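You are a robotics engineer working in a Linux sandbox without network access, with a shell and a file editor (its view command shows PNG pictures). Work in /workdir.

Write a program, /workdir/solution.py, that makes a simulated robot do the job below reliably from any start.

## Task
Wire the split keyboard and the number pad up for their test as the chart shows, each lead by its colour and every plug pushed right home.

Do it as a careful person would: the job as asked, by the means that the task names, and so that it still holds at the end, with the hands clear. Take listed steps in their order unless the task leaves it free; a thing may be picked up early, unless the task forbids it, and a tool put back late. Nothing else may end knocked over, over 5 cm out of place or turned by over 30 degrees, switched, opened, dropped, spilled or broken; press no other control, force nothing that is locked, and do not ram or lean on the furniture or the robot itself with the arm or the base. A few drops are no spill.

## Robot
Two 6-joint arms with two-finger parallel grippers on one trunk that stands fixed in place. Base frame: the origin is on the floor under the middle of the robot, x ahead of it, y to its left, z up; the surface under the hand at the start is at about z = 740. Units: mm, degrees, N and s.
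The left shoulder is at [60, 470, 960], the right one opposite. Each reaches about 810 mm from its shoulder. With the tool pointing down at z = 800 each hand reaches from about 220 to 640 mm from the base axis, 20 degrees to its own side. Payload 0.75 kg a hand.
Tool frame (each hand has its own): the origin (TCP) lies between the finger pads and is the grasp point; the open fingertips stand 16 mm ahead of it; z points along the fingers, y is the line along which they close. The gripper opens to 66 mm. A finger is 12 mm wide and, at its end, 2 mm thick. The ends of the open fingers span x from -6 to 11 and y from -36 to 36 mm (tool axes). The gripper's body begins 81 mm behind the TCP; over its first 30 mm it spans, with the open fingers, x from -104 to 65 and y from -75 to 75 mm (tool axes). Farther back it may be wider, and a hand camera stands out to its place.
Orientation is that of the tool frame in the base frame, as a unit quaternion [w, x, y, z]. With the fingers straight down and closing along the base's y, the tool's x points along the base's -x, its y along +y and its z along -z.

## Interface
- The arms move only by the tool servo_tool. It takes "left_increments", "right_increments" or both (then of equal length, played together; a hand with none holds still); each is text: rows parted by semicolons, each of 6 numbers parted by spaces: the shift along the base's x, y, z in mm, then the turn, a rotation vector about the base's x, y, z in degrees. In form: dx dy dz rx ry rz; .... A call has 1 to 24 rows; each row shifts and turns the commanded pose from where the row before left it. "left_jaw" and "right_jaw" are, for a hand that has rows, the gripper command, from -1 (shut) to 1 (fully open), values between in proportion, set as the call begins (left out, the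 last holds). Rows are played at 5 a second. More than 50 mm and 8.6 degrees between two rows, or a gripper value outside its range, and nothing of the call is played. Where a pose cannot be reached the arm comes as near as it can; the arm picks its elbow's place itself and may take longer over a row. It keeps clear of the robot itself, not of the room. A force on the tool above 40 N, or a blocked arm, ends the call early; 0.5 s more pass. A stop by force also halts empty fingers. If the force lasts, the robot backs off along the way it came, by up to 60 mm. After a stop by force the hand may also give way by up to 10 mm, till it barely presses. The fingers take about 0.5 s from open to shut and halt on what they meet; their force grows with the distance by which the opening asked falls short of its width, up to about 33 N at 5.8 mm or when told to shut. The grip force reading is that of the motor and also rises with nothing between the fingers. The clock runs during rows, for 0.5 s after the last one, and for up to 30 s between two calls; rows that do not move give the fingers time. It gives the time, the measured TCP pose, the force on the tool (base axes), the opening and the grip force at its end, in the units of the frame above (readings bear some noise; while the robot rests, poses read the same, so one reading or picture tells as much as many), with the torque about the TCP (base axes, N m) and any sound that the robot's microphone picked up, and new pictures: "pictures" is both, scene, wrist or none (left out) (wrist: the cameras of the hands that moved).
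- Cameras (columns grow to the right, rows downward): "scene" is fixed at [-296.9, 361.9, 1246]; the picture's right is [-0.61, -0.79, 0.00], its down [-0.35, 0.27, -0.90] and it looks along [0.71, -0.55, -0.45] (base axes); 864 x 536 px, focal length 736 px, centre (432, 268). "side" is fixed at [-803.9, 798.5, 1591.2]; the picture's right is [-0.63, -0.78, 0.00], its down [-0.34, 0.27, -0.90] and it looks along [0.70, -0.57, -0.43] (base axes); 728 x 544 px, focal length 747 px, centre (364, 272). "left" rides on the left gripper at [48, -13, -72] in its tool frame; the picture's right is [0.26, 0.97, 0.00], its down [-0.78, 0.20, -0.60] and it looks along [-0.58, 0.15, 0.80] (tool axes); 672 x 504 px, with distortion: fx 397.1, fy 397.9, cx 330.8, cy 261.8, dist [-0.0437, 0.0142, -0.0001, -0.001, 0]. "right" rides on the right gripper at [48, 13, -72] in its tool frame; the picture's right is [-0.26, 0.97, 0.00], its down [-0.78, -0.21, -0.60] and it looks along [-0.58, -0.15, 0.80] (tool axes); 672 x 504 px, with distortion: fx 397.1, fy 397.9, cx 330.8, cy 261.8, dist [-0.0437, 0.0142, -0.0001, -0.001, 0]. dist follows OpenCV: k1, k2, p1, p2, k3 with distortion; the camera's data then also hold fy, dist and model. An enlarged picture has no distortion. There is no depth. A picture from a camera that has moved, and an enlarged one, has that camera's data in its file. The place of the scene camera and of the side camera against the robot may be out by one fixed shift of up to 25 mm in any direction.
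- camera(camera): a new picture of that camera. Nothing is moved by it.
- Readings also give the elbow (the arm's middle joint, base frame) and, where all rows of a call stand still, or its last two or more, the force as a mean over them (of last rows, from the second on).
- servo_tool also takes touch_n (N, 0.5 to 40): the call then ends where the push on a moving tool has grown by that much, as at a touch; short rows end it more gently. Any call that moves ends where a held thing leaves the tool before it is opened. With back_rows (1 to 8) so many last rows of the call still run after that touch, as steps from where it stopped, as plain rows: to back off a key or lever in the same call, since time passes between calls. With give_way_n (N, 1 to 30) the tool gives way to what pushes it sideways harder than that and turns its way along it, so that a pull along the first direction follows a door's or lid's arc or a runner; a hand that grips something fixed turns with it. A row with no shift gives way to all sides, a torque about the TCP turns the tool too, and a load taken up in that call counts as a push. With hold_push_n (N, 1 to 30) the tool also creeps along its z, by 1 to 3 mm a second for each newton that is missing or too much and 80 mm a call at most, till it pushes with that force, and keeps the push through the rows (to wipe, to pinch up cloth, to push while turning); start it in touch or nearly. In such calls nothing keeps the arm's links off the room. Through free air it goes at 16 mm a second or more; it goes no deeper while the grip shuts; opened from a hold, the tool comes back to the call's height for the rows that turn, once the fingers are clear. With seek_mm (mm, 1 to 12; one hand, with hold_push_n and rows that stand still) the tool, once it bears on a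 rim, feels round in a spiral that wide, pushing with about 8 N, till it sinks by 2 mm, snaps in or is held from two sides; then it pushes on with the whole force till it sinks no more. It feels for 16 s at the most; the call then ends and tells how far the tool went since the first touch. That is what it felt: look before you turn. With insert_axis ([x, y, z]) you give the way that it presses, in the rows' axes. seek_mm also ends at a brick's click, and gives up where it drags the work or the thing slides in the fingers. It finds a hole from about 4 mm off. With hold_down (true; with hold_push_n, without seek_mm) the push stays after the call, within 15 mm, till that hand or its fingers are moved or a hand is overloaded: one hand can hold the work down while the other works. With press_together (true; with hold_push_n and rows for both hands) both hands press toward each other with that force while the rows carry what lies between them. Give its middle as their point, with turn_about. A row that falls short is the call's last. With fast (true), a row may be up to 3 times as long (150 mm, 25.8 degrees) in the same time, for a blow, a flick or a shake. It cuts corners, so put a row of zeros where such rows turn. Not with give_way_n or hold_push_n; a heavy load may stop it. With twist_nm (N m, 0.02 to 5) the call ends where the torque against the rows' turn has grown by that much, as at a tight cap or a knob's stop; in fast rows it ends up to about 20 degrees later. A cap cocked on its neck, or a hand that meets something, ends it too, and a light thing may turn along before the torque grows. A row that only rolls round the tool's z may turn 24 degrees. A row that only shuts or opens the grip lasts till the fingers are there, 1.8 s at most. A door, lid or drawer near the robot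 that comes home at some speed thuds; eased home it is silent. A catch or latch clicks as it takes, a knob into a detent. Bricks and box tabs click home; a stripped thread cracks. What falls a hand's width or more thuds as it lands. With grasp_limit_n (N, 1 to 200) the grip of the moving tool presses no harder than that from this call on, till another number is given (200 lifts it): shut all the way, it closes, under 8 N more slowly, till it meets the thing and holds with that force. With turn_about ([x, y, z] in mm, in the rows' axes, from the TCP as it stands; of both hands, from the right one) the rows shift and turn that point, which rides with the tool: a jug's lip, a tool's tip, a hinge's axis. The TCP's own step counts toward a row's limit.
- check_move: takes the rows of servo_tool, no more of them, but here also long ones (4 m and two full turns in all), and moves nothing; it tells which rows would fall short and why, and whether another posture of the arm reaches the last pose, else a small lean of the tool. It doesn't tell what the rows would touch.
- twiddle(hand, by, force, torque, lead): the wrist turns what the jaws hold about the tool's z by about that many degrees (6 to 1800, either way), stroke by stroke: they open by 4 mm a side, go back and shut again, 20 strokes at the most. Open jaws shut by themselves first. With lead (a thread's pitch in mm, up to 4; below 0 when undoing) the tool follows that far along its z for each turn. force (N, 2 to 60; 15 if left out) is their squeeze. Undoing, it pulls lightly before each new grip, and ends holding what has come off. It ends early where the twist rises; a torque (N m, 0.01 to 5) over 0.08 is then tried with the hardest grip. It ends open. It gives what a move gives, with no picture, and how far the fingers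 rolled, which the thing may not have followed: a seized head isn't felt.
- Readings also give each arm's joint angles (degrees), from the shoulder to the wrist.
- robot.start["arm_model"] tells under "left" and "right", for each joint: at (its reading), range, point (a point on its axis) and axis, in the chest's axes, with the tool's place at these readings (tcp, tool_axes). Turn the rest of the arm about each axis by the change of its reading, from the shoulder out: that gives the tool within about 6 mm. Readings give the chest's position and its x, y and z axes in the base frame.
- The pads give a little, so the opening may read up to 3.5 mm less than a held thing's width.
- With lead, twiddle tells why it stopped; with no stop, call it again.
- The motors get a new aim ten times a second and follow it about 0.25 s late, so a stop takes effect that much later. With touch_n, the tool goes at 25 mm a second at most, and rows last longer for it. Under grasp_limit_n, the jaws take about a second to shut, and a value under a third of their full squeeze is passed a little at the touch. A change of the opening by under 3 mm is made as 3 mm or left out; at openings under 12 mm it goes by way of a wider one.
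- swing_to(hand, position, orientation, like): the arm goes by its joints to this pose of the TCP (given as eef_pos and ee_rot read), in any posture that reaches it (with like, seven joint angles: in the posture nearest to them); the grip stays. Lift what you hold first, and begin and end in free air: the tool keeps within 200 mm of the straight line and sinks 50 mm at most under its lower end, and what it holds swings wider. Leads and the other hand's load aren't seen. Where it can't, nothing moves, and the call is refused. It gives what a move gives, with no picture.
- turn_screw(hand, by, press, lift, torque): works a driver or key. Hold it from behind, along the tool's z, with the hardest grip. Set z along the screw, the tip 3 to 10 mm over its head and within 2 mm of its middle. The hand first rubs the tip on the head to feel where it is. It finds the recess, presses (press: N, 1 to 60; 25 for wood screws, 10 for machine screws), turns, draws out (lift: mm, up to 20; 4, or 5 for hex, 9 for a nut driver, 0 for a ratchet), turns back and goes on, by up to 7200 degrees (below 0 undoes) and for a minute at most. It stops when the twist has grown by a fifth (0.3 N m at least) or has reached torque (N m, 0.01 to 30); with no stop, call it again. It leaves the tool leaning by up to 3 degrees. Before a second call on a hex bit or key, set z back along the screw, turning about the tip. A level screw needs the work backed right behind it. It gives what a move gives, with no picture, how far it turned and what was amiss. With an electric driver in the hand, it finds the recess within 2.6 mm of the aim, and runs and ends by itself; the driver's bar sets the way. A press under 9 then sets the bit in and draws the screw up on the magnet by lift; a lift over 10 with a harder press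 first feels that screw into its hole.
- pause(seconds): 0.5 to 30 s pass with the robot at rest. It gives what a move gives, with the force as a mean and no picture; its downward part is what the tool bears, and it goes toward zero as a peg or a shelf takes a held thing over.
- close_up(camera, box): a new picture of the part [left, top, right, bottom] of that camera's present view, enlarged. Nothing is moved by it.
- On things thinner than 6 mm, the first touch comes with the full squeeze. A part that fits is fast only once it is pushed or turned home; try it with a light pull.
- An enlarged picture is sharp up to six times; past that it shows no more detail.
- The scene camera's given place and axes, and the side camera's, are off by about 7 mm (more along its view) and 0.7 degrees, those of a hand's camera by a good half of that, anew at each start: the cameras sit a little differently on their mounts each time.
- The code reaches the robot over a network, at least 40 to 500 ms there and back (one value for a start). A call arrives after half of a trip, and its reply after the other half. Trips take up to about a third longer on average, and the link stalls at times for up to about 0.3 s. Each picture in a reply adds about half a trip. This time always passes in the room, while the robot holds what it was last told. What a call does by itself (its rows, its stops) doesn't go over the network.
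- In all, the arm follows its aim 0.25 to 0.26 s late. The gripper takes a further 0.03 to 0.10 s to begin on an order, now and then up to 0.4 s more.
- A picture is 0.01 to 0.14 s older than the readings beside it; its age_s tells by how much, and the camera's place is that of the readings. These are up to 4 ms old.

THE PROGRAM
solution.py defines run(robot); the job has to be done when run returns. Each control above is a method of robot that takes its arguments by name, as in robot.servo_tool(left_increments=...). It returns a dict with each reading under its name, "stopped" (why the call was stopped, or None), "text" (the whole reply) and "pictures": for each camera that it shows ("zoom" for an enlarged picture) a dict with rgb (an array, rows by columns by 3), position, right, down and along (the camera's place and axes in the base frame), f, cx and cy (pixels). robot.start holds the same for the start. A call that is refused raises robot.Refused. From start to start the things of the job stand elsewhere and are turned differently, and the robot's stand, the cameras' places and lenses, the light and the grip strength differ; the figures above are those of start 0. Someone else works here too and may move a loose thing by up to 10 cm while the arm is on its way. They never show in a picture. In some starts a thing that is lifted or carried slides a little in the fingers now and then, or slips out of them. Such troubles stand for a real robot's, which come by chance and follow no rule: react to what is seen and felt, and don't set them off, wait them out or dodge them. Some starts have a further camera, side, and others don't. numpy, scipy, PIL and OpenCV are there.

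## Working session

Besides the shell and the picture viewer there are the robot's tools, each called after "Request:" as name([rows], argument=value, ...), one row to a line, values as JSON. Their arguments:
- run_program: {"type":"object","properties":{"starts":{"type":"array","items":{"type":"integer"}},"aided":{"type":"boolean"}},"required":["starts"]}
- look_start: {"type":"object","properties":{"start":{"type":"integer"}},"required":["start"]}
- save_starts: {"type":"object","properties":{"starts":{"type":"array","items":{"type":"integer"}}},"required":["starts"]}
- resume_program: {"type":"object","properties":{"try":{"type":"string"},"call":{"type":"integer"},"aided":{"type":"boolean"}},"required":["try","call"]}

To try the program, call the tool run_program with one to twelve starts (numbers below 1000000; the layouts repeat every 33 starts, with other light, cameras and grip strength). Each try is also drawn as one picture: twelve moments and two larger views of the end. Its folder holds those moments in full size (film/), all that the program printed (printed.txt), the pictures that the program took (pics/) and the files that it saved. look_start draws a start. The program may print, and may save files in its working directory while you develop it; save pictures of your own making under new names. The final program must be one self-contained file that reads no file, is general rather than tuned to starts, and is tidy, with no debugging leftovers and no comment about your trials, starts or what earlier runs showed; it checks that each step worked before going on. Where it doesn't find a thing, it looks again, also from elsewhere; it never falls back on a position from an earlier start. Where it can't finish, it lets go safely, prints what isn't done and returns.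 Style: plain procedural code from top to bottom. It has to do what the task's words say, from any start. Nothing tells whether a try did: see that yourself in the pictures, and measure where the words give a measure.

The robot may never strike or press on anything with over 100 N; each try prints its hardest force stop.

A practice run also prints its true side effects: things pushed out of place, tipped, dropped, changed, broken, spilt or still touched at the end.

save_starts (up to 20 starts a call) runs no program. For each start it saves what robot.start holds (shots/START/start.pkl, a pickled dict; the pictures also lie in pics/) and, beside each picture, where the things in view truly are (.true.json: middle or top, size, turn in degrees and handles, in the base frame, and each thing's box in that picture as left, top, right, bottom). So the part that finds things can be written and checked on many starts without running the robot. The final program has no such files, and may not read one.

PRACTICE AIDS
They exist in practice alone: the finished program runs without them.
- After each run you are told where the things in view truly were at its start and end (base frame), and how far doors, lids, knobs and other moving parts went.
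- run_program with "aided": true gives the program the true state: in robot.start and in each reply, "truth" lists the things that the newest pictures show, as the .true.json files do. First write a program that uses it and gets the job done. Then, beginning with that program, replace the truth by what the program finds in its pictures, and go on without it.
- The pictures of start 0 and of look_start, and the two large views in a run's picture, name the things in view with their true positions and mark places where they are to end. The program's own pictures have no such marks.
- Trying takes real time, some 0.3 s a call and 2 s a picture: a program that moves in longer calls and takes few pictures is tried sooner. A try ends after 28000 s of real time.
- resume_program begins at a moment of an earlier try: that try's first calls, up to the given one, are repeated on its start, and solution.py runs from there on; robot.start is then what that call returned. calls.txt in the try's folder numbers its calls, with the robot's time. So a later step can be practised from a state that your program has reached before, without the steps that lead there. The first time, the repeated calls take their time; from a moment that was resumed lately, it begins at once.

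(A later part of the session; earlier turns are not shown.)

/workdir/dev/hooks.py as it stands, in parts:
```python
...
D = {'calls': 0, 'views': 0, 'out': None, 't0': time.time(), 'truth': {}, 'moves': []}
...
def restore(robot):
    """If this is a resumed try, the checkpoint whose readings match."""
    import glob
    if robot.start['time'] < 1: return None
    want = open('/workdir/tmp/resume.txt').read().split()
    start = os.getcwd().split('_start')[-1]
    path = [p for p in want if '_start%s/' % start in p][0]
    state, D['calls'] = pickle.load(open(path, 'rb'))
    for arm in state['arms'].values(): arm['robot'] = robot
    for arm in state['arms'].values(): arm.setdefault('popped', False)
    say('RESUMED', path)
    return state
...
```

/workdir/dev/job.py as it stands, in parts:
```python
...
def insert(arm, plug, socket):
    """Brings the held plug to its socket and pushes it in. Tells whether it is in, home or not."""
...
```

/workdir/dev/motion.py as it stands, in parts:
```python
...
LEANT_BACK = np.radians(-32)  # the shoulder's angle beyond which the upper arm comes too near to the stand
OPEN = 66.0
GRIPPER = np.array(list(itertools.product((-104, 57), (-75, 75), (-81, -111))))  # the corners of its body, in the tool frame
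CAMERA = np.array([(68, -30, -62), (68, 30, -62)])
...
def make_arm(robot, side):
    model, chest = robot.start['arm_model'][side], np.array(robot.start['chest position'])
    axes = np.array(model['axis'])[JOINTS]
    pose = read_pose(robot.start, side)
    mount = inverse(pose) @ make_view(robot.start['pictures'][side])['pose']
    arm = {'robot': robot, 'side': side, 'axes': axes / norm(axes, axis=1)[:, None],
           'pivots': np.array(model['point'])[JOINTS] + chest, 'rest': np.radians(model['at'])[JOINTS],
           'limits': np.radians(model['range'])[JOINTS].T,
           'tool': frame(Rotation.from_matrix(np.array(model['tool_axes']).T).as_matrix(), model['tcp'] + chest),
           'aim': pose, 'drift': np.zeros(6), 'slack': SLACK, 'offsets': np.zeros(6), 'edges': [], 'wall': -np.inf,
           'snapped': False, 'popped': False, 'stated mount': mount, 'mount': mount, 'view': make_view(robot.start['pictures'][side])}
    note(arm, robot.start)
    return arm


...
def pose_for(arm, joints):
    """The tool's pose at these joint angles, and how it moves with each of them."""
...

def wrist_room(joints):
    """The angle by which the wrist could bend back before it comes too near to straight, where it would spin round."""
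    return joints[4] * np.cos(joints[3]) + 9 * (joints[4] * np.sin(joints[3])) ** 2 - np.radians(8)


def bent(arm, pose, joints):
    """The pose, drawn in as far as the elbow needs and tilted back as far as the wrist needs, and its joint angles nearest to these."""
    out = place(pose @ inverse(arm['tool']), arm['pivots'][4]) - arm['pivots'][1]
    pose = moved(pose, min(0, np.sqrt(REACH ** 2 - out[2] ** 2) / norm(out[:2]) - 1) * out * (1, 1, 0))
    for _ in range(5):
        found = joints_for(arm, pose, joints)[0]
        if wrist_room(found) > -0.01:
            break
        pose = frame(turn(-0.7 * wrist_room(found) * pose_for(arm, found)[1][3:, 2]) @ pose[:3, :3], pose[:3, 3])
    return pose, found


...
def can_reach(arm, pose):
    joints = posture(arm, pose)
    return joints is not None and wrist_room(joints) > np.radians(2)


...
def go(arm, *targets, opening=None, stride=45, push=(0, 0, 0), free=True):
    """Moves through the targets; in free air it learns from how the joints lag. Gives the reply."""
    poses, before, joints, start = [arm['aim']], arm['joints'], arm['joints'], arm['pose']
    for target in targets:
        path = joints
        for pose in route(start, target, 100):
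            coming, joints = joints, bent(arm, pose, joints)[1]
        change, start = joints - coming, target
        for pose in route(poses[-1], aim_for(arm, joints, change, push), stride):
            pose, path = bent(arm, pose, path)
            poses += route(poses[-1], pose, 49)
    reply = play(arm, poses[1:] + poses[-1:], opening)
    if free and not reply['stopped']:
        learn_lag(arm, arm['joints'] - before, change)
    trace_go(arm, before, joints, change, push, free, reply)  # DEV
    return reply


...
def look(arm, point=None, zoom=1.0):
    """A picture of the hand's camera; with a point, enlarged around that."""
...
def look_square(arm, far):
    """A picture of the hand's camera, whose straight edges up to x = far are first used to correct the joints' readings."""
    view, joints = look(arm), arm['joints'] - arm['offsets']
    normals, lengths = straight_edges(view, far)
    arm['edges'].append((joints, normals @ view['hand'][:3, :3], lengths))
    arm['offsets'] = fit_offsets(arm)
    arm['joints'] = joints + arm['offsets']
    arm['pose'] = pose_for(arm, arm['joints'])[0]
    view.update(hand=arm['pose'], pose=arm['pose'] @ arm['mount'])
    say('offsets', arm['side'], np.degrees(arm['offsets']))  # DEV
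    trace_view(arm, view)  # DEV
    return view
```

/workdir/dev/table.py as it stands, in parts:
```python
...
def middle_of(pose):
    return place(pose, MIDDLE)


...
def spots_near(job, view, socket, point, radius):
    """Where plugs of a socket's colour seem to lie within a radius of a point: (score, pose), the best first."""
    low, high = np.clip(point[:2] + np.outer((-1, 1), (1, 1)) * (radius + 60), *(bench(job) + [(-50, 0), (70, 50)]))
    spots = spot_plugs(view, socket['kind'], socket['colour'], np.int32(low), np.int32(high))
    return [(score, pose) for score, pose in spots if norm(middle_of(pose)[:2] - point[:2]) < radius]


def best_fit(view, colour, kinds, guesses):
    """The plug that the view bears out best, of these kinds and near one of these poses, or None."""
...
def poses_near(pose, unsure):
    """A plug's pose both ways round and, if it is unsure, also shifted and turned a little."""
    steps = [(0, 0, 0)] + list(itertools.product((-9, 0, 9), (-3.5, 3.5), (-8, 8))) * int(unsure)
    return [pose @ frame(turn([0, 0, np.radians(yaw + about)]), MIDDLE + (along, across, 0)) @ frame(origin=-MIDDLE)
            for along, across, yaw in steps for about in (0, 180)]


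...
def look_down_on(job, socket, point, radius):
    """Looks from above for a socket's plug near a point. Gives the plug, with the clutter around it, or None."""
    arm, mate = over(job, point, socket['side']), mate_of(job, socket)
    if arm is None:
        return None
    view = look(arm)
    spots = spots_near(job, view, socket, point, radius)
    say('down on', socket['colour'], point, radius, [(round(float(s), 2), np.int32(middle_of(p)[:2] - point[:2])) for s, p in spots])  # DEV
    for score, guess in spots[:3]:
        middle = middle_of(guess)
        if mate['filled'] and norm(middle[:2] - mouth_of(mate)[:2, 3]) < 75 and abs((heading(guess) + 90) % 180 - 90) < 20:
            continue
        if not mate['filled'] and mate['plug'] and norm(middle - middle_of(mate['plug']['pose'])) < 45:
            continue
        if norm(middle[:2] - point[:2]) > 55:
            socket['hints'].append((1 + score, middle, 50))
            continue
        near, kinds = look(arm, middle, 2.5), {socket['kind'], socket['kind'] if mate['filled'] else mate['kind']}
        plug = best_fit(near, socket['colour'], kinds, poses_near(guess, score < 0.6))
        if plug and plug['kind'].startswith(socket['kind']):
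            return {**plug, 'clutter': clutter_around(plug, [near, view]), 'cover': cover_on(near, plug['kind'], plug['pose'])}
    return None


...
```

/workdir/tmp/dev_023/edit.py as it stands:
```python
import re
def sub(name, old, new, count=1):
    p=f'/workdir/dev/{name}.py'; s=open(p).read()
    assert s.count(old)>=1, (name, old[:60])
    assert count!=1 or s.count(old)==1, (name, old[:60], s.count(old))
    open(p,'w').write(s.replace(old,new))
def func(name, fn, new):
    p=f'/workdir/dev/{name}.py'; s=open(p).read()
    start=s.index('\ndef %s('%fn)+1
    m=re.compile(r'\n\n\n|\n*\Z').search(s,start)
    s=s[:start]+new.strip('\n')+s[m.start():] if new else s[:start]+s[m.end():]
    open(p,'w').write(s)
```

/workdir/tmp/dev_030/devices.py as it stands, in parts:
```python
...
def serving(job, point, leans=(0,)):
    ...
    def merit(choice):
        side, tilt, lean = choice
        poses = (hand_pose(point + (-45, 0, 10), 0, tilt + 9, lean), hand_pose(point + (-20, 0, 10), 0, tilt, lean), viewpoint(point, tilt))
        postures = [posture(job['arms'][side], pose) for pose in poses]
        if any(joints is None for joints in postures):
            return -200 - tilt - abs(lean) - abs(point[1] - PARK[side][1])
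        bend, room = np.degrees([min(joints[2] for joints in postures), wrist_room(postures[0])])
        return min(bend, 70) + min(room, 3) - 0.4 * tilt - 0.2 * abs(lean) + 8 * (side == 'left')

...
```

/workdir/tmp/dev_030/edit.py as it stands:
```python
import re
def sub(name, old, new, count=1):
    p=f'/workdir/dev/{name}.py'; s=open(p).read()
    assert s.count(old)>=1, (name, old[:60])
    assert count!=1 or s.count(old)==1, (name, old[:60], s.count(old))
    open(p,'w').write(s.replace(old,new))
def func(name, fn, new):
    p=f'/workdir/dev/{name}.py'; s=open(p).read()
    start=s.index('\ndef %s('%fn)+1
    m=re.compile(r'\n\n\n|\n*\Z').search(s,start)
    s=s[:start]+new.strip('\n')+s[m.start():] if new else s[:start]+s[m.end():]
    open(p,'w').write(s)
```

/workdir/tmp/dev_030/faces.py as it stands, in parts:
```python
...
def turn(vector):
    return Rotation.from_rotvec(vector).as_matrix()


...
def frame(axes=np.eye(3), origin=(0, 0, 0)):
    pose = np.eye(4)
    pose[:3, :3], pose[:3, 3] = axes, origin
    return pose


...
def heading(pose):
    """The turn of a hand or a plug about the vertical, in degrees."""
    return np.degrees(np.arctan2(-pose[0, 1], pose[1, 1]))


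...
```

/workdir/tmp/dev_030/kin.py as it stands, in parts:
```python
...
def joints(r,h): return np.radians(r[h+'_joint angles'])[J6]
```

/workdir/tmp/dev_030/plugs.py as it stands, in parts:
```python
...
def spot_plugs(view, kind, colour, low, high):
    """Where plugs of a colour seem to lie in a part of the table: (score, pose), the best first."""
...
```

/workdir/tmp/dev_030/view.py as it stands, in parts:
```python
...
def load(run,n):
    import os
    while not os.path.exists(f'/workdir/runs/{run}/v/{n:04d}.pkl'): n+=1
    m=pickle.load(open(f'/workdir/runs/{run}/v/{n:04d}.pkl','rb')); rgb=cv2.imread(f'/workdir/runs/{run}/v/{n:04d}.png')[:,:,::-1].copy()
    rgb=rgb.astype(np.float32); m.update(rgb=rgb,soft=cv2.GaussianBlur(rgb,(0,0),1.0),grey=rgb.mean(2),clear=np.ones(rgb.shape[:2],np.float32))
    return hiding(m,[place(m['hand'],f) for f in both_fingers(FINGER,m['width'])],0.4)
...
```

```bash
cd /workdir/dev; cat > /tmp/e2.py <<'EOF'
from edit import *
func('motion','wrist_room','''def wrist_room(joints, least):
    """The angle by which the wrist could bend back before it has this least bend; near straight, it would spin round."""
    return joints[4] * np.cos(joints[3]) + 9 * (joints[4] * np.sin(joints[3])) ** 2 - least
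''')
sub('motion','def bent(arm, pose, joints):','def bent(arm, pose, joints, least):')
sub('motion','''        if wrist_room(found) > -0.01:
            break
        pose = frame(turn(-0.7 * wrist_room(found) * pose_for''','''        if wrist_room(found, least) > -0.01:
            break
        pose = frame(turn(-0.7 * wrist_room(found, least) * pose_for''')
sub('motion',"wrist_room(joints) > np.radians(2)","wrist_room(joints, arm['least bend']) > np.radians(2)")
sub('motion',"joints, bent(arm, pose, joints)[1]","joints, bent(arm, pose, joints, arm['least bend'])[1]")
sub('motion',"pose, path = bent(arm, pose, path)","pose, path = bent(arm, pose, path, 0.7 * LEAST_BEND)")
sub('motion',"OPEN = 66.0\n","LEAST_BEND = np.radians(8)  # of the wrist, as it is read\nOPEN = 66.0\n")
sub('motion',"'edges': [], 'wall': -np.inf,\n","'edges': [], 'least bend': LEAST_BEND, 'wall': -np.inf,\n")
sub('motion',"""    arm['joints'] = joints + arm['offsets']
    arm['pose'] = pose_for(arm, arm['joints'])[0]
    view.update""","""    arm['joints'], arm['least bend'] = joints + arm['offsets'], LEAST_BEND + max(0, arm['offsets'][4])
    arm['pose'] = pose_for(arm, arm['joints'])[0]
    view.update""")
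sub('devices',"wrist_room(postures[0])]","wrist_room(postures[0], job['arms'][side]['least bend'])]")
sub('table',"        if not mate['filled'] and mate['plug'] and norm(middle - middle_of(mate['plug']['pose'])) < 45:\n","        if len(kinds) == 1 and not mate['filled'] and mate['plug'] and norm(middle - middle_of(mate['plug']['pose'])) < 45:\n")
sub('table',"""    view = look(arm)
    spots = spots_near(job, view, socket, point, radius)
""","""    view, kinds = look(arm), {socket['kind'], socket['kind'] if mate['filled'] else mate['kind']}
    spots = spots_near(job, view, socket, point, radius)
""")
sub('table',"""        near, kinds = look(arm, middle, 2.5), {socket['kind'], socket['kind'] if mate['filled'] else mate['kind']}
        plug = best_fit(near, socket['colour'], kinds, poses_near(guess, score < 0.6))
""","""        near = look(arm, middle, 2.5)
        plug = best_fit(near, socket['colour'], kinds, poses_near(guess, score < 0.6))
        if plug and len(kinds) > 1:  # give the lead's other plug the same start
            plug = best_fit(near, socket['colour'], kinds, [guess, plug['pose']])
""")
sub('hooks',"arm.setdefault('popped', False)","arm.setdefault('popped', False); arm.setdefault('least bend', np.radians(8) + max(0, arm['offsets'][4]))")
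EOF
PYTHONPATH=. python /tmp/e2.py; cd ..; grep -n "wrist_room\|bent(" dev/{motion,devices,table,job}.py; sed -n 122,130p runs/032_start41/out.txt | cut -c1-150; cat dev/plugs.py
```

```text
dev/motion.py:83:def wrist_room(joints, least):
dev/motion.py:88:def bent(arm, pose, joints, least):
dev/motion.py:94:        if wrist_room(found, least) > -0.01:
dev/motion.py:96:        pose = frame(turn(-0.7 * wrist_room(found, least) * pose_for(arm, found)[1][3:, 2]) @ pose[:3, :3], pose[:3, 3])
dev/motion.py:114:    return joints is not None and wrist_room(joints, arm['least bend']) > np.radians(2)
dev/motion.py:182:            coming, joints = joints, bent(arm, pose, joints, arm['least bend'])[1]
dev/motion.py:185:            pose, path = bent(arm, pose, path, 0.7 * LEAST_BEND)
dev/devices.py:59:        bend, room = np.degrees([min(joints[2] for joints in postures), wrist_room(postures[0], job['arms'][side]['least bend'])])
down on red [372.   -31.   745.43] 55 [(0.89, array([11, -1], dtype=int32)), (0.35, array([15, 21], dtype=int32))]
   fit red small jack [382.86 -31.57 741.1 ] -100.38 roll -1.56 0.71 [0.6, 0.55, 0.48]
    #95 l 11 at [ 281.16  330.23 1007.03] aim [ 5.23 -6.26 -5.04] F [ 4. -4.  3.] w 66.00  t142/209
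    #96 r 11 at [ 349.73 -106.76  878.3 ] aim [14.04  2.09 -0.66] F [-8. -8.  1.] w 66.00  t145/211
down on yellow [ 358.   -101.    744.45] 55 [(0.88, array([-1,  3], dtype=int32)), (0.32, array([-5, 19], dtype=int32))]
   fit yellow wide usb [357.65 -98.5  741.99] -74.68 roll -0.89 0.90 [0.8, 0.72, 0.63, 0.59]
   fit yellow narrow usb [357.83 -98.38 743.44] -74.22 roll -4.13 0.68 [0.48, 0.36, 0.31, 0.26]
    #100 r 2 at [357.81 -99.17 888.31] aim [12.58  2.44  7.06] F [-3. -4. -3.] w 66.00  t153/226
down on yellow [ 358.   -101.    744.95] 55 [(0.91, array([-1,  3], dtype=int32)), (0.3, array([-5, 19], dtype=int32))]
from faces import *  # DEV

# ---------------------------------------------------------------- the plugs
# A plug's frame: origin in its shoulder, where the pin leaves the body; x toward the tip, z up.

TABLE = 740.0
BODY, BOOT = 28.0, 10.0  # the lengths of a plug's body and of the boot behind it
MIDDLE = np.array([-BODY / 2, 0, 0])
CORD = 4.5  # the thickness of a lead
ON_EDGE = ' on edge'  # a flat plug that stands on its narrow side counts as a kind of its own
BODIES = {'small jack': (10.87, 10.87), 'large jack': (14.83, 14.83), 'power': (11.86, 11.86),  # width, height
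          'narrow usb': (15, 8.9), 'narrow usb on edge': (8.9, 15), 'wide usb': (16, 9.9), 'wide usb on edge': (9.9, 16)}
PINS = {'small jack': (14, 3.4, 3.4), 'large jack': (30, 6.25, 6.25), 'power': (9.5, 5.5, 5.5),  # length, width, height
        'narrow usb': (6.5, 8.3, 2.6), 'narrow usb on edge': (6.5, 2.6, 8.3), 'wide usb': (9, 12, 4.6), 'wide usb on edge': (9, 4.6, 12)}
LEADS = {'black': 353, 'white': 334, 'yellow': 332, 'blue': 481, 'red': 308}  # how far apart the middles of a lead's plugs can lie
TINTS = {'red': (1, -1, 0), 'yellow': (0, 1, -1), 'blue': (-1, 0, 1),
         'white': (1 / 3, 1 / 3, 1 / 3), 'black': (-1 / 3, -1 / 3, -1 / 3)}  # mixes of red, green and blue that grow with each colour


def plug_parts(kind):
    """The corner points of the convex parts of a plug: body, boot and pin."""
    (width, height), (length, broad, thick) = BODIES[kind], PINS[kind]
    angles = np.radians(np.arange(0, 360, 15) + 7.5)
    circle = np.stack([np.cos(angles), np.sin(angles)], 1)

    def ring(x, width, height, radius):
        return np.c_[np.full(len(angles), x), np.sign(circle) * [width / 2 - radius, height / 2 - radius] + radius * circle]

    flat = 'usb' in kind
    bevel = 1.4 if flat else 1.1
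    body = [ring(x, width - 2 * less, height - 2 * less, (bevel if flat else width / 2) - less)
            for depth, less in ((0, bevel), (0.3 * bevel, 0.3 * bevel), (bevel, 0)) for x in (-depth, depth - BODY)]
    boot = [ring(x, 2 * radius, 2 * radius, radius) for x, radius in ((-BODY, 3.8), (-BODY - BOOT, 2.8))]
    pin = [ring(x, broad - 2 * less, thick - 2 * less, 0.1 if flat else broad / 2 - less)
           for x, less in ((0, 0), (length - 2, 0), (length, 0.7 if flat else 0.25 * broad))]
    return [np.vstack(part) for part in (body, boot, pin)]


def outline(view, pose, parts, spacing):
    """Points on the visible outline of a plug, their outward directions in the picture, and which lie on the pin."""
    shown = [pixels(view, place(pose, part)).astype(np.float32) for part in parts]
    hulls = [cv2.convexHull(spots, returnPoints=False)[:, 0] for spots in shown]
    rims = [spots[hull] for spots, hull in zip(shown, hulls)]
    from_ahead = place(inverse(pose), view['pose'][:3, 3])[0] > 0
    rows = []
    for index, (part, hull, rim) in enumerate(zip(parts, hulls, rims)):
        covers = rims[:1] if index else rims[1:2 + from_ahead]
        ring = np.vstack([rim, rim[:1]])
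        run = np.r_[0, np.cumsum(norm(np.diff(ring, axis=0), axis=1))]
        for at in np.arange(spacing / 2, run[-1], spacing):
            k = np.searchsorted(run, at) - 1
            share = (at - run[k]) / (run[k + 1] - run[k])
            out = (ring[k + 1] - ring[k])[::-1] * [1, -1] / (run[k + 1] - run[k])
            probe = tuple(map(float, ring[k] + share * (ring[k + 1] - ring[k]) + 2 * out))
            point = part[hull[k]] * (1 - share) + part[hull[(k + 1) % len(hull)]] * share
            if point[0] > 0.5 - BODY - BOOT and all(cv2.pointPolygonTest(cover, probe, False) < 0 for cover in covers):
                rows.append(np.r_[point, out, index])
    rows = np.reshape(rows, (-1, 6))
    return rows[:, :3], rows[:, 3:5], rows[:, 5] == 2


def find_edges(view, colour, spots, outs, on_pin, reach):
    """For each point of an outline: where the nearest sharp edge lies, how sharp it is (0 to 1), and whether it is in view."""
    steps = np.arange(-int(reach) - 2, int(reach) + 3)
    sides = np.stack([-outs[:, 1], outs[:, 0]], 1)
    grid = spots[:, None] + steps[None, :, None] * outs[:, None]
    rgb = np.mean([cv2.remap(view['soft'], (grid + k * sides[:, None]).astype(np.float32), None, cv2.INTER_LINEAR,
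                             borderMode=cv2.BORDER_REPLICATE) for k in (-3, -1.5, 0, 1.5, 3)], 0)
    level, own = rgb.mean(2), rgb @ TINTS[colour]
    fall = np.where(on_pin[:, None], abs(level[:, :-2] - level[:, 2:]), own[:, :-2] - own[:, 2:]) / (level.mean(1, keepdims=True) + 15)
    crests = np.clip(fall[:, 1:-1], 0, None) * (fall[:, 1:-1] >= fall[:, :-2]) * (fall[:, 1:-1] > fall[:, 2:])
    best = np.argmax(np.sqrt(crests) * np.exp(-0.5 * (steps[2:-2] / reach) ** 2), 1)
    rows = np.arange(len(spots))
    before, at, after = (fall[rows, best + k] for k in range(3))
    offset = steps[2:-2][best] + np.clip(0.5 * (before - after) / (before - 2 * at + after - 1e-9), -1, 1)
    shown = sample(view['clear'], spots[:, None] + np.array([-3, 3])[:, None] * outs[:, None]).min(1) > 0.99
    return spots + outs * offset[:, None], shown * crests[rows, best] ** 2 / (crests[rows, best] ** 2 + 0.06 ** 2), shown


def fit_plug(view, kind, colour, guess, doubt):
    """The pose of a plug from its outline, and the share of that outline that the picture bears out."""
    parts, middle, step = plug_parts(kind), frame(origin=MIDDLE), np.zeros(6)

    def posed(step):
        return guess @ middle @ nudge(step) @ inverse(middle)

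    def offsets(step):
        return ((pixels(view, place(posed(step), points)) - edges) * outs).sum(1) / scale

    for reach in (3, 2, 1.5, 1, 0.6, 0.4):
        scale = view['focal'][0] / norm(posed(step)[:3, 3] - view['pose'][:3, 3])
        points, outs, on_pin = outline(view, posed(step), parts, 1.2 * scale)
        if len(points) < 8:
            return guess, 0.0
        edges, sharp, shown = find_edges(view, colour, pixels(view, place(posed(step), points)), outs, on_pin, max(2, reach * scale))
        weight = sharp * np.where(on_pin, 0.6 if 'usb' in kind else 0.3, 1) / (reach / 4)
        step = solve(lambda step: (offsets(step) * weight)[:, None], step, doubt, 2)
    return posed(step), (sharp * np.exp(-0.5 * (offsets(step) / max(0.25, 0.9 / scale)) ** 2)).sum() / max(shown.sum(), 0.3 * len(shown))


def table_map(view, plane, low, high, density=1):
    """The view as it falls on a part of a frame's x-y plane (rows along x), and where it is clear."""
    x, y = np.meshgrid(*[np.arange(start, end, 1 / density) for start, end in zip(low, high)], indexing='ij')
    spots = pixels(view, place(plane, np.stack([x, y, 0 * x], -1)))
    return sample(view['rgb'], spots), cv2.erode(np.float32(sample(view['clear'], spots) > 0.99), np.ones((3, 3)))


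def colour_share(rgb, clear, colour):
    """From 0 to 1: whether a pixel of a map of the table may have a lead's colour."""
    light = rgb.mean(2)
    if colour not in ('white', 'black'):
        return clear * np.clip((rgb @ TINTS[colour] / (light + 8) - (0.5 if colour == 'red' else 0.3)) / 0.2, 0, 1)
    plain = clear * np.clip((0.45 - np.ptp(rgb, axis=2) / (light + 15)) / 0.1, 0, 1)
    sign = 1 if colour == 'white' else -1
    even = cv2.morphologyEx(clear * sign * np.log((cv2.blur(light, (3, 3)) + 8) / (np.median(light) + 8)), cv2.MORPH_CLOSE, np.ones((7, 7)))
    return plain * np.clip((cv2.morphologyEx(even, cv2.MORPH_TOPHAT, np.ones((35, 35))) - 0.08) / 0.15, 0, 1)


def spot_plugs(view, kind, colour, low, high):
    """Where plugs of a colour seem to lie in a part of the table: (score, pose), the best first."""
    width, height = BODIES[kind]
    level, eye = TABLE + height / 2, view['pose'][:3, 3]
    rgb, clear = table_map(view, frame(origin=(0, 0, level)), low, high)
    own = np.float32(colour_share(rgb, clear, colour))
    seeds = 2 * np.argwhere(cv2.blur(own, (5, 5))[::2, ::2] > 0.6)
    if not len(seeds):
        return []
    rgb = cv2.GaussianBlur(rgb, (0, 0), 0.7)
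    light = rgb.mean(2)
    rise = np.stack(np.gradient(rgb @ TINTS[colour]), -1) * (clear / (light + 10))[..., None]
    rise -= cv2.GaussianBlur(np.clip(rise, -0.05, 0.05), (0, 0), 3)  # shadows have soft edges
    rise = cv2.GaussianBlur(np.float32(rise / np.hypot(norm(rise, axis=2, keepdims=True), 0.05)), (0, 0), 0.8)
    layers, nearby = np.dstack([rise, own, 1 - clear]), cv2.dilate(cv2.blur(own, (3, 3)), np.ones((15, 15)))
    # Edges of the plug seen from above: place along it, half-width there, half-height there; ends have a half-width of zero.
    end = BODY / 2
    edges = [(x, width / 2, height / 2) for x in np.linspace(3 - end, end - 3, 5)]
    edges += [(-end - x, radius, radius) for x, radius in ((6, 3.2), (14, CORD / 2), (20, CORD / 2))]
    slopes, yaws = (seeds + low - eye[:2]) / (eye[2] - level), np.radians(np.arange(0, 360, 6))
    scores = np.zeros((len(seeds), len(yaws)))
    for k, yaw in enumerate(yaws):
        along, across = turn([0, 0, yaw])[:2, :2].T

        def at(points, image=layers):
            return sample(image, (seeds[:, None] + points)[..., ::-1])

        def falling(points, out):
            seen = at(points)
            return np.clip(-seen[..., :2] @ out, 0, 1) + 0.25 * seen[..., 3]

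        x, side, top = np.transpose(edges)
        slant = abs(slopes @ across)[:, None]
        reach = np.where((side != top) & ('usb' in kind), side + 0.8 * top * slant, np.hypot(side, top * slant))
        flanks = [falling(x[:, None] * along + sign * reach[..., None] * across, sign * across) for sign in (-1, 1)]
        reach = end + 0.3 * height * abs(slopes @ along)[:, None, None]
        corners = np.outer((-1, 1), across) * (width / 2 - 2)
        ends = [falling(sign * reach * along + corners, sign * along).mean(1) for sign in (-1, 1)]
        filled = at(np.outer((-9, -3, 3, 9), along))[..., 2:].sum(2).mean(1)
        cord = at(np.outer((-1, 1), along) * (end + 42), nearby) @ (1, -1)
        parts = [flank[:, :5].mean(1) for flank in flanks] + [np.mean(flanks, (0, 2), where=np.arange(8) > 4), np.mean(ends, 0)]
        scores[:, k] = np.prod(parts, 0) ** 0.25 * filled * (1 + 0.1 * cord)
        if colour == 'black':  # only its bright pin tells it from a shadow or a gap
            lights = at(np.outer((end + 4, end + 4, end + 4, -6, 0, 6), along) + np.outer((0, -6, 6, 0, 0, 0), across), light) + 10
            scores[:, k] *= np.interp(lights[:, 0] / lights[:, 3:].mean(1), (1.1, 1.7), (0.6, 1))
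            scores[:, k] *= np.interp(lights[:, 0] / lights[:, 1:3].max(1), (0.9, 1.2), (1, 1.2))
    best, found = scores.max(1), []
    for index in np.argsort(-best)[:np.sum(best > 0.3)]:
        if all(norm(seeds[index] - seeds[other]) > 16 for other in found):
            found.append(index)
    return [(best[k], frame(turn([0, 0, yaws[scores[k].argmax()]]), np.r_[seeds[k] + low, level]) @ frame(origin=-MIDDLE))
            for k in found]


def level_frame(pose):
    return frame(turn([0, 0, np.radians(heading(pose))]), pose[:3, 3])


def roll_of(pose):
    """The turn of a plug about its own axis, in degrees."""
    return np.degrees(np.arctan2(pose[2, 1], pose[2, 2]))


def clutter_around(plug, views):
    """The points, in a plug's level frame, where other things have sharp edges; the first view that shows a place counts."""
    parts = [place(plug['pose'], part) for part in plug_parts(plug['kind'])]
    sharp, known = False, False
    for view in views:
        rgb, clear = table_map(hiding(view, parts, 0.4), level_frame(plug['pose']), (-160, -120), (60, 120), 2)
        steep = 2 * np.hypot(*np.gradient(np.log(cv2.GaussianBlur(rgb, (0, 0), 0.7) + 12), axis=(0, 1))).max(2)
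        clear = cv2.erode(clear, np.ones((2, 2))) > 0
        sharp, known = np.where(known, sharp, clear & (steep > 0.2)), known | clear
    return np.argwhere(sharp) / 2 + (-160, -120)


def cover_on(view, kind, pose):
    """For each small spot of a plug's back that shows another colour, how far it lies behind the shoulder."""
    width, height = BODIES[kind]
    rgb, clear = table_map(view, pose @ frame(origin=(0, 0, 0.4 * height)), (2 - BODY, -0.35 * width), (-1.5, 0.35 * width), 2)
    shade = np.log(rgb + 25)
    shade -= np.median(shade[clear == clear.max()], 0)
    return BODY - 2 - np.nonzero(clear * ((np.ptp(shade, axis=2) > 0.52) | (abs(shade.mean(2)) > 0.75)))[0] / 2


def is_covered(cover, behind=0):
    """Whether another lead lies on a plug; with a grip this far behind its shoulder, so that the fingers would catch it."""
    return np.sum(cover > behind - 8) > 60
```

```bash
cd /workdir; cat > /tmp/q.py <<'EOF'
import sys; sys.path.insert(0,'/workdir/dev')
from view import *
import hooks; hooks.D['out']=sys.stdout
import table; table.jot=lambda *a,**k:None
v=load('032_start41',97); near=load('032_start41',99); print(v['n'],near['n'])
spots=[s for s in spot_plugs(v,'narrow usb','yellow',np.int32([250,-200]),np.int32([450,0]))]
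for score,guess in spots[:2]:
    print(score,middle_of(guess),heading(guess))
    kinds={'narrow usb','wide usb'}
    p=best_fit(near,'yellow',kinds,poses_near(guess,score<0.6))
    if p: p=best_fit(near,'yellow',kinds,[guess,p['pose']])
EOF
python /tmp/q.py; grep -n 'slid\|slipp\|left the\|dropped' runs/032_start{36,41}/out.txt | cut -c1-400; grep -n -B3 "passed its limit" runs/032_start{47,37,63,35}/out.txt | cut -c1-210 | sed 's/runs.032_start//' | head -70
```

```text
97 99
0.914934451116732 [358.   -98.   744.45] -72.00000000000003
   fit yellow wide usb [357.68 -98.48 742.11] -74.66 roll -0.70 0.90 [0.8, 0.72, 0.68, 0.62]
   fit yellow wide usb [357.68 -98.48 742.11] -74.66 roll -0.70 0.90 [0.9, 0.8, 0.8, 0.72]
runs/032_start36/out.txt:379:    #277 r 5 at [ 388.49 -387.32  796.46] aim [-4.29 -2.78 -0.86] F [-2. -1.  1.] w 0.00  stopped in row 3 (right hand): the held thing left the tool; the commanded pose is now the measured one t475/504
runs/032_start41/out.txt:1615:    #1132 r 24 at [369.67 125.82 863.9 ] aim [ 9.23 -0.42  3.9 ] F [-2. -2. -0.] w 11.20  stopped in row 4 (right hand): the held thing left the tool; the commanded pose is now the measured one t1616/1500
47/out.txt-182-    #152 r 3 at [ 420.7  -252.63  795.44] aim [3.14 4.27 4.71] F [ 5.  5. -4.] w 0.00  t192/289
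47/out.txt-183-    #153 r 2 at [ 446.84 -254.37  765.49] aim [5.84 7.3  0.58] F [-5. -3.  4.] w 0.00  t193/290
47/out.txt-184-    #154 r 6 at [ 454.69 -253.26  764.09] aim [13.15  4.87 -1.51] F [-25. -12.  20.] w 0.00  t195/291
47/out.txt:185:    #155 r 7 at [ 454.51 -252.89  763.61] aim [1.09 3.19 1.19] F [-16.  -7.  14.] w 0.00  stopped in row 3 (right hand): the force on the tool passed its limit at 47 N (the readings
--
47/out.txt-197-    #164 r 3 at [ 447.27 -265.13  765.36] aim [ 3.23  2.84 -0.95] F [-4. -3.  4.] w 0.00  t208/303
47/out.txt-198-    #165 r 2 at [ 445.85 -267.86  764.68] aim [-3.55  2.59 -3.38] F [2. 0. 2.] w 0.00  t209/304
47/out.txt-199-    #166 r 8 at [ 454.89 -266.29  761.22] aim [10.11  2.56 -0.61] F [-20.  -9.  16.] w 0.00  t211/306
47/out.txt:200:    #167 r 7 at [ 454.5  -265.62  760.73] aim [1.   3.12 1.07] F [-1. -0. -1.] w 0.00  stopped in row 3 (right hand): the force on the tool passed its limit at 51 N (the readings ar
--
47/out.txt-213-    #175 r 4 at [ 418.88 -279.64  812.27] aim [1.19 1.16 3.6 ] F [ 6.  6. -4.] w 0.00  t224/318
47/out.txt-214-    #176 r 3 at [ 443.31 -279.94  780.2 ] aim [4.78 2.61 0.06] F [-6. -2.  5.] w 0.00  t226/319
47/out.txt-215-    #177 r 6 at [ 456.3  -280.53  777.61] aim [8.59 2.21 0.1 ] F [-19.  -9.  12.] w 0.00  t227/320
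47/out.txt:216:    #178 r 7 at [ 455.82 -282.48  776.55] aim [1.88 2.58 1.65] F [-2. -2.  0.] w 0.00  stopped in row 4 (right hand): the force on the tool passed its limit at 50 N (the readings ar
--
47/out.txt-229-    #186 r 4 at [ 420.87 -309.77  812.02] aim [ 0.62 -2.54  1.99] F [ 5.  5. -3.] w 0.00  t240/330
47/out.txt-230-    #187 r 2 at [ 444.98 -308.15  779.32] aim [ 3.43 -1.66 -0.78] F [-5. -2.  4.] w 0.00  t241/330
47/out.txt-231-    #188 r 6 at [ 456.78 -308.55  777.23] aim [ 7.48 -1.88 -0.51] F [-16.  -5.  11.] w 0.00  t243/331
47/out.txt:232:    #189 r 7 at [ 456.08 -308.29  774.2 ] aim [1.52 2.49 1.4 ] F [-3. -2.  1.] w 0.00  stopped in row 4 (right hand): the force on the tool passed its limit at 49 N (the readings ar
--
47/out.txt-243-    #197 r 3 at [ 420.96 -250.64  796.3 ] aim [-0.71  2.96  2.17] F [ 4.  5. -5.] w 0.00  t257/342
47/out.txt-244-    #198 r 2 at [ 444.63 -249.71  765.22] aim [ 2.66  4.16 -1.82] F [-4. -3.  5.] w 0.00  t258/343
47/out.txt-245-    #199 r 6 at [ 454.56 -250.15  764.55] aim [ 9.59  3.67 -3.51] F [-24. -11.  18.] w 0.00  t259/344
47/out.txt:246:    #200 r 7 at [ 454.25 -251.78  763.96] aim [1.15 3.18 1.24] F [-3. -2.  2.] w 0.00  stopped in row 3 (right hand): the force on the tool passed its limit at 50 N (the readings ar
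--
47/out.txt-257-    #208 r 3 at [ 422.97 -263.48  797.51] aim [-0.52 -0.41  3.58] F [ 5.  5. -5.] w 0.00  t271/354
47/out.txt-258-    #209 r 2 at [ 444.58 -261.37  765.9 ] aim [ 3.61  0.14 -0.85] F [-5. -2.  4.] w 0.00  t272/355
47/out.txt-259-    #210 r 6 at [ 455.14 -262.21  763.56] aim [10.11 -0.3  -1.64] F [-25.  -9.  24.] w 0.00  t274/357
47/out.txt:260:    #211 r 7 at [ 454.34 -262.14  763.77] aim [1.06 3.14 1.13] F [-2. -1. -0.] w 0.00  stopped in row 3 (right hand): the force on the tool passed its limit at 53 N (the readings ar
--
37/out.txt-369-    #279 r 3 at [ 349.31 -273.85  757.52] aim [-1.59  3.97 -9.39] F [-5. -3. 11.] w 2.80  t470/469
37/out.txt-370-    #280 r 4 at [ 349.72 -273.76  757.42] aim [  4.51   6.33 -11.84] F [-20. -15.  32.] w 2.90  t472/472
37/out.txt-371-put -6 [1.24 0.23 0.95]
37/out.txt:372:    #281 r 2 at [ 349.32 -273.95  757.62] aim [-0.72  1.55  0.88] F [ 0. -1.  4.] w 2.80  stopped in row 1 (right hand): the force on the tool passed its limit at 40 N (the readings
--
37/out.txt-979-push 19 (0, 0, 0) [13.12  5.07 -0.46] False [-25.9  10.7   3.8] 
37/out.txt-980-    #707 l 6 at [507.08  63.19 794.62] aim [62.85 36.52 20.92] F [-36.  15.   3.] w 9.70  heard: snap t1200/1107
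37/out.txt-981-push 26 (0, 0, 0) [17.84  6.01  0.31] True [-36.5  14.9   3.4] 
37/out.txt:982:    #708 l 2 at [508.91  61.56 794.23] aim [-2.91 -5.46 -0.73] F [ 7. -9.  1.] w 9.70  stopped in row 2 (left hand): the force on the tool passed its limit at 40 N (the readings are
--
63/out.txt-184-    #147 r 5 at [ 281.34 -489.57  764.94] aim [-3.16  2.35 -7.46] F [2. 1. 3.] w 10.70  t259/323
63/out.txt-185-    #148 r 3 at [ 279.28 -489.62  759.43] aim [-1.3   2.66 -6.92] F [-2.  1.  3.] w 10.70  t261/324
63/out.txt-186-    #149 r 3 at [ 279.89 -490.75  757.84] aim [ -2.17   3.21 -10.3 ] F [-5.  4. 24.] w 10.70  t262/325
63/out.txt:187:    #150 r 4 at [ 280.18 -490.75  757.38] aim [-0.48  3.65 -1.28] F [-2.  3.  7.] w 10.70  stopped in row 4 (right hand): the force on the tool passed its limit at 44 N (the reading
63/out.txt-188-put -11 [ 0.47 -1.07 -4.33]
63/out.txt-189-    #151 r 2 at [ 280.72 -491.24  757.05] aim [ 2.8   3.98 -1.58] F [-6.  4. 11.] w 10.70  t265/328
63/out.txt-190-    #152 r 2 at [ 281.5  -491.62  756.74] aim [ 2.43  4.06 -5.09] F [-10.   3.  30.] w 10.70  t267/329
63/out.txt:191:    #153 r 2 at [ 279.39 -491.26  757.19] aim [-0.49  3.66 -1.29] F [-12.   3.  30.] w 15.30  stopped in row 1 (right hand): the force on the tool passed its limit at 42 N (the read
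--
35/out.txt-1009-push 26 (0, 0, -2) [23.01  6.81 -0.58] False [-32.8  13.4   6.5] 
35/out.txt-1010-    #715 l 3 at [452.9   98.12 792.85] aim [69.28 37.34 18.31] F [-36.  12.   3.] w 9.50  t1037/1035
35/out.txt-1011-push 26 (0, 2, 0) [24.55  6.76 -0.47] False [-36.4  12.4   3. ] 
35/out.txt:1012:    #716 l 2 at [456.38  97.95 792.82] aim [5.22 5.45 1.58] F [ 2. -3.  1.] w 9.50  stopped in row 2 (left hand): the force on the tool passed its limit at 40 N (the readings are f
```

```bash
cd /workdir; sed -n 172,280p runs/032_start47/out.txt | cut -c1-175 | grep -v "^down on\|fit black"; sed -n 280,300p runs/032_start47/out.txt | cut -c1-175
```

```text
    #144 r 9 at [ 422.45 -299.39  871.33] aim [ 2.28  2.2  -0.61] F [ 2. -0.  4.] w 66.00  t183/279
again tester POWER [ 0.38  0.12 -0.16  0.08  0.23 -0.39] 35 35 
OUT None 0
    #147 r 6 at [ 413.41 -237.61  885.7 ] aim [ 7.11 -1.11  0.46] F [-9. -4.  0.] w 66.00  t186/281
PLUG black power [ 458.16 -237.73  746.4 ] 81.96 roll 6.13 tester room 7.94 T[462.0, -241.0, 746.0]/-7.0/90 [365.0, -574.0, 746.0]/177.0/90
SWEEP right 40 -1 behind 34 room 10.65 length 35.35
    #150 r 9 at [ 417.05 -240.73  803.28] aim [-0.17  6.35 -2.34] F [2. 2. 3.] w 45.10  t190/287
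    #152 r 3 at [ 420.7  -252.63  795.44] aim [3.14 4.27 4.71] F [ 5.  5. -4.] w 0.00  t192/289
    #153 r 2 at [ 446.84 -254.37  765.49] aim [5.84 7.3  0.58] F [-5. -3.  4.] w 0.00  t193/290
    #154 r 6 at [ 454.69 -253.26  764.09] aim [13.15  4.87 -1.51] F [-25. -12.  20.] w 0.00  t195/291
    #155 r 7 at [ 454.51 -252.89  763.61] aim [1.09 3.19 1.19] F [-16.  -7.  14.] w 0.00  stopped in row 3 (right hand): the force on the tool passed its limit at 47 N (the re
set down [-7.12  2.48 19.18]
    #156 r 5 at [ 419.16 -254.39  763.42] aim [-0.98  5.76  4.2 ] F [ 5.  4. -5.] w 0.00  t198/294
    #157 r 4 at [ 422.91 -251.34  855.18] aim [4.91 4.97 9.63] F [-0.  1. -4.] w 0.00  t199/295
    #158 r 9 at [ 413.11 -234.13  883.01] aim [ 6.11 -4.22  0.31] F [-8. -3. -0.] w 65.80  t201/296
PLUG black power [ 458.83 -235.3   743.03] 81.13 roll 15.03 tester room 7.27 T[462.0, -238.0, 746.0]/-7.0/90 [366.0, -574.0, 746.0]/175.0/90
SWEEP right 40 -1 behind 48 room 12.09 length 33.91
    #161 r 8 at [ 419.52 -238.12  800.86] aim [-3.35  3.06 -3.93] F [2. 0. 3.] w 44.90  t205/300
    #163 r 3 at [ 420.7  -264.4   796.15] aim [0.63 0.63 2.95] F [ 3.  6. -5.] w 0.00  t207/302
    #164 r 3 at [ 447.27 -265.13  765.36] aim [ 3.23  2.84 -0.95] F [-4. -3.  4.] w 0.00  t208/303
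    #165 r 2 at [ 445.85 -267.86  764.68] aim [-3.55  2.59 -3.38] F [2. 0. 2.] w 0.00  t209/304
    #166 r 8 at [ 454.89 -266.29  761.22] aim [10.11  2.56 -0.61] F [-20.  -9.  16.] w 0.00  t211/306
    #167 r 7 at [ 454.5  -265.62  760.73] aim [1.   3.12 1.07] F [-1. -0. -1.] w 0.00  stopped in row 3 (right hand): the force on the tool passed its limit at 51 N (the readi
set down [-7.13  0.93 16.45]
    #168 r 5 at [ 419.04 -268.01  759.99] aim [-1.38  5.88  3.7 ] F [ 5.  4. -5.] w 0.00  t214/309
    #169 r 4 at [ 423.14 -264.74  849.38] aim [ 3.25  4.35 10.42] F [ 0.  0. -5.] w 0.00  t215/310
    #170 r 9 at [ 412.49 -233.16  884.98] aim [ 5.12 -3.12 -0.26] F [-8. -4. -1.] w 65.60  t218/311
PLUG black power [ 458.08 -233.15  746.61] 82.45 roll 6.15 tester room 8.01 T[462.0, -236.0, 746.0]/-7.0/90 [367.0, -573.0, 746.0]/171.0/90
SWEEP right 32 -1 behind 62 room 14.11 length 31.89
    #173 r 8 at [ 424.4  -235.03  804.34] aim [-3.68  4.32 -3.31] F [2. 0. 3.] w 44.70  t222/316
    #175 r 4 at [ 418.88 -279.64  812.27] aim [1.19 1.16 3.6 ] F [ 6.  6. -4.] w 0.00  t224/318
    #176 r 3 at [ 443.31 -279.94  780.2 ] aim [4.78 2.61 0.06] F [-6. -2.  5.] w 0.00  t226/319
    #177 r 6 at [ 456.3  -280.53  777.61] aim [8.59 2.21 0.1 ] F [-19.  -9.  12.] w 0.00  t227/320
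    #178 r 7 at [ 455.82 -282.48  776.55] aim [1.88 2.58 1.65] F [-2. -2.  0.] w 0.00  stopped in row 4 (right hand): the force on the tool passed its limit at 50 N (the readi
set down [-4.33 -1.6  16.34]
    #179 r 6 at [ 418.64 -278.34  776.26] aim [-1.5   1.72  3.75] F [ 6.  4. -5.] w 0.00  t230/321
    #180 r 4 at [ 422.23 -276.15  867.28] aim [ 4.45 -0.31  9.38] F [-1. -0. -6.] w 0.00  t232/322
    #181 r 8 at [ 413.19 -233.35  884.18] aim [ 4.61 -6.31 -0.75] F [-8. -5.  0.] w 66.00  t234/323
PLUG black power [ 457.7  -233.2   747.06] 82.90 roll 6.81 tester room 8.40 T[462.0, -236.0, 746.0]/-7.0/90 [367.0, -573.0, 746.0]/171.0/90
SWEEP right 32 -1 behind 90 room 17.63 length 28.37
    #184 r 8 at [ 426.42 -231.6   805.31] aim [-2.83 -0.11 -3.83] F [2. 2. 4.] w 45.10  t238/327
    #186 r 4 at [ 420.87 -309.77  812.02] aim [ 0.62 -2.54  1.99] F [ 5.  5. -3.] w 0.00  t240/330
    #187 r 2 at [ 444.98 -308.15  779.32] aim [ 3.43 -1.66 -0.78] F [-5. -2.  4.] w 0.00  t241/330
    #188 r 6 at [ 456.78 -308.55  777.23] aim [ 7.48 -1.88 -0.51] F [-16.  -5.  11.] w 0.00  t243/331
    #189 r 7 at [ 456.08 -308.29  774.2 ] aim [1.52 2.49 1.4 ] F [-3. -2.  1.] w 0.00  stopped in row 4 (right hand): the force on the tool passed its limit at 49 N (the readi
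set down [-4.51  0.34 14.1 ]
    #190 r 6 at [ 411.25 -313.51  776.07] aim [-2.13  4.81  0.33] F [ 6.  3. -3.] w 0.00  t246/332
    #191 r 4 at [ 414.14 -311.05  866.3 ] aim [4.54 2.45 6.54] F [-1. -0. -5.] w 0.00  t248/333
    #192 r 8 at [ 415.2  -236.02  884.08] aim [ 4.16 -3.98 -2.2 ] F [-9. -5. -1.] w 66.00  t250/334
PLUG black power [ 458.81 -233.16  743.68] 83.28 roll -9.60 tester room 7.29 T[462.0, -236.0, 746.0]/-7.0/90 [367.0, -573.0, 746.0]/171.0/90
SWEEP right 40 -1 behind 34 room 9.80 length 36.20
    #195 r 9 at [ 420.58 -234.25  801.66] aim [-5.22  3.96 -5.46] F [2. 0. 3.] w 45.10  t254/340
    #197 r 3 at [ 420.96 -250.64  796.3 ] aim [-0.71  2.96  2.17] F [ 4.  5. -5.] w 0.00  t257/342
    #198 r 2 at [ 444.63 -249.71  765.22] aim [ 2.66  4.16 -1.82] F [-4. -3.  5.] w 0.00  t258/343
    #199 r 6 at [ 454.56 -250.15  764.55] aim [ 9.59  3.67 -3.51] F [-24. -11.  18.] w 0.00  t259/344
    #200 r 7 at [ 454.25 -251.78  763.96] aim [1.15 3.18 1.24] F [-3. -2.  2.] w 0.00  stopped in row 3 (right hand): the force on the tool passed its limit at 50 N (the readi
set down [-7.39 -1.64 18.37]
    #201 r 6 at [ 416.   -246.61  761.81] aim [-1.95  2.84  4.33] F [ 5.  3. -6.] w 0.00  t262/347
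    #202 r 4 at [ 420.22 -246.15  852.43] aim [2.41 2.63 9.55] F [-1. -1. -6.] w 0.00  t264/348
    #203 r 9 at [ 411.48 -229.98  883.6 ] aim [ 5.35 -5.15  0.02] F [-9. -5.  0.] w 66.00  t266/349
PLUG black power [ 453.11 -231.31  747.58] 85.24 roll -10.36 tester room 12.99 T[458.0, -234.0, 746.0]/-5.0/90 [363.0, -572.0, 746.0]/169.0/90
SWEEP right 40 -1 behind 48 room 15.95 length 30.05
    #206 r 8 at [ 415.96 -230.46  804.87] aim [-3.23  0.77 -2.55] F [2. 1. 2.] w 45.10  t269/352
    #208 r 3 at [ 422.97 -263.48  797.51] aim [-0.52 -0.41  3.58] F [ 5.  5. -5.] w 0.00  t271/354
    #209 r 2 at [ 444.58 -261.37  765.9 ] aim [ 3.61  0.14 -0.85] F [-5. -2.  4.] w 0.00  t272/355
    #210 r 6 at [ 455.14 -262.21  763.56] aim [10.11 -0.3  -1.64] F [-25.  -9.  24.] w 0.00  t274/357
    #211 r 7 at [ 454.34 -262.14  763.77] aim [1.06 3.14 1.13] F [-2. -1. -0.] w 0.00  stopped in row 3 (right hand): the force on the tool passed its limit at 53 N (the readi
set down [-7.29  0.6  18.74]
    #212 r 5 at [ 424.46 -264.5   763.6 ] aim [-2.36  4.8   4.18] F [ 5.  3. -5.] w 0.00  t276/360
    #213 r 4 at [ 426.03 -264.49  853.1 ] aim [ 4.1   4.3  10.02] F [-1.  0. -5.] w 0.00  t278/361
    #214 r 11 at [ 413.88 -228.08  883.2 ] aim [ 4.58 -3.77  1.24] F [-10.  -5.  -0.] w 65.60  t280/362
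PLUG black power [ 439.01 -232.34  748.27] 68.41 roll -3.14 tester room 27.09 T[443.0, -236.0, 746.0]/158.0/90 [351.0, -575.0, 746.0]/-13.0/90
MOVE to [ 394.9  -116.45  748.27    0.      0.     45.  ] 0
PICK right {'behind': 39.0, 'tilt': 20.0, 'lean': -8.0, 'turned': 0.0, 'width': 5.5, 'opening': 18.5, 'aside': 0.0, 'squeeze': 0.0}
    #217 r 23 at [ 425.67 -256.41  794.58] aim [-0.35 -1.4  -2.45] F [1. 0. 4.] w 44.50  t288/370
    #219 r 2 at [ 425.06 -251.04  775.17] aim [3.26 3.39 0.98] F [-5. -3.  3.] w 18.50  t290/373
    #220 r 2 at [ 425.87 -251.45  775.06] aim [ 3.4  -1.86  5.88] F [ 6.  4. -4.] w 18.50  t291/373
    #221 r 9 at [ 427.23 -253.77  757.62] aim [ 6.66 -0.88 -2.11] F [-11.  -5.  10.] w 19.20  t293/374
down [ 0.41  1.04  0.59 -0.07 -0.01 -0.37]
    #222 r 2 at [ 426.71 -253.77  757.82] aim [3.78 1.11 6.02] F [ 3.  3. -5.] w 18.50  t294/375
    #223 r 4 at [ 426.18 -254.62  757.8 ] aim [4.31 1.96 6.04] F [ 2.  1. -1.] w 5.30  t296/376
gripped 5.30 True [-35.24  -2.21  25.38  10.58  16.86  -2.82]
    #224 r 3 at [ 422.79 -252.84  792.59] aim [0.39 2.41 5.81] F [ 7.  2. -6.] w 5.30  t297/377
    #225 r 8 at [ 364.64 -146.19  775.12] aim [1.06 4.14 0.15] F [-1. -2.  3.] w 5.30  t299/380
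    #225 r 8 at [ 364.64 -146.19  775.12] aim [1.06 4.14 0.15] F [-1. -2.  3.] w 5.30  t299/380
    #226 r 4 at [ 364.16 -147.16  767.35] aim [3.13 6.43 1.85] F [-4. -6.  2.] w 5.30  t300/381
    #227 r 3 at [ 364.19 -147.01  761.96] aim [3.07 6.35 2.15] F [-4. -6.  3.] w 5.30  t302/382
    #228 r 3 at [ 364.83 -146.36  758.15] aim [2.73 5.45 0.87] F [-3. -5.  3.] w 5.30  t303/383
    #229 r 3 at [ 365.47 -146.01  757.34] aim [ 2.08  5.16 -3.4 ] F [-7. -8. 13.] w 5.30  t304/385
put -6 [-0.9  -1.04 -2.63]
    #230 r 2 at [ 365.04 -146.71  757.74] aim [2.21 3.01 7.17] F [ 4.  4. -5.] w 5.30  t305/386
    #231 r 2 at [ 365.36 -147.24  757.83] aim [1.02 2.34 2.2 ] F [ 3.  2. -0.] w 5.30  t306/387
    #232 r 2 at [ 365.45 -147.53  757.74] aim [0.94 2.63 2.29] F [-0. -1.  0.] w 17.30  t308/388
    #233 r 6 at [ 349.55 -163.91  830.36] aim [-0.82  3.85  6.85] F [ 6.  6. -3.] w 17.30  t309/389
    #234 r 15 at [ 377.58 -125.96  884.66] aim [ 1.51 -2.64 -2.26] F [-1. -1.  2.] w 65.60  t313/391
down on black [ 385.   -126.35  748.27] 130 [(0.55, array([ 0, -1], dtype=int32)), (0.32, array([24, 54], dtype=int32)), (0.31, array([12, 14], dtype=int32)), (0.31, array([-1
   fit black power [ 385.11 -128.77  748.42] 51.70 roll -0.19 0.86 [0.86, 0.86, 0.75, 0.75]
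PLUG black power [ 385.11 -128.77  748.42] 51.70 roll -0.19 tester room 80.95 T[390.0, -132.0, 747.0]/143.0/86 [356.0, -466.0, 746.0]/8.0/90
PICK right {'behind': 17.0, 'tilt': 20.0, 'lean': 0.0, 'turned': 0.0, 'width': 11.9, 'opening': 24.9, 'aside': 0.0, 'squeeze': 0.0}
    #237 r 16 at [ 376.08 -142.3   793.55] aim [-1.66  0.5  -1.83] F [1. 2. 4.] w 44.70  t319/398
   fit black power [ 384.77 -127.41  746.56] 52.50 roll -5.15 0.79 [0.79, 0.71, 0.68, 0.4]
    #239 r 2 at [ 381.7  -134.35  773.74] aim [0.8  6.36 2.33] F [-6. -6.  2.] w 24.70  t320/400
    #240 r 2 at [ 382.31 -132.48  774.81] aim [2.54 8.43 7.13] F [-3. -4. -1.] w 24.70  t321/401
    #241 r 9 at [ 384.14 -129.83  756.81] aim [-0.76  5.92  0.04] F [-3. -3.  3.] w 24.70  t324/402
down [-1.43 -0.91  2.07  0.05 -0.58  0.02]
```

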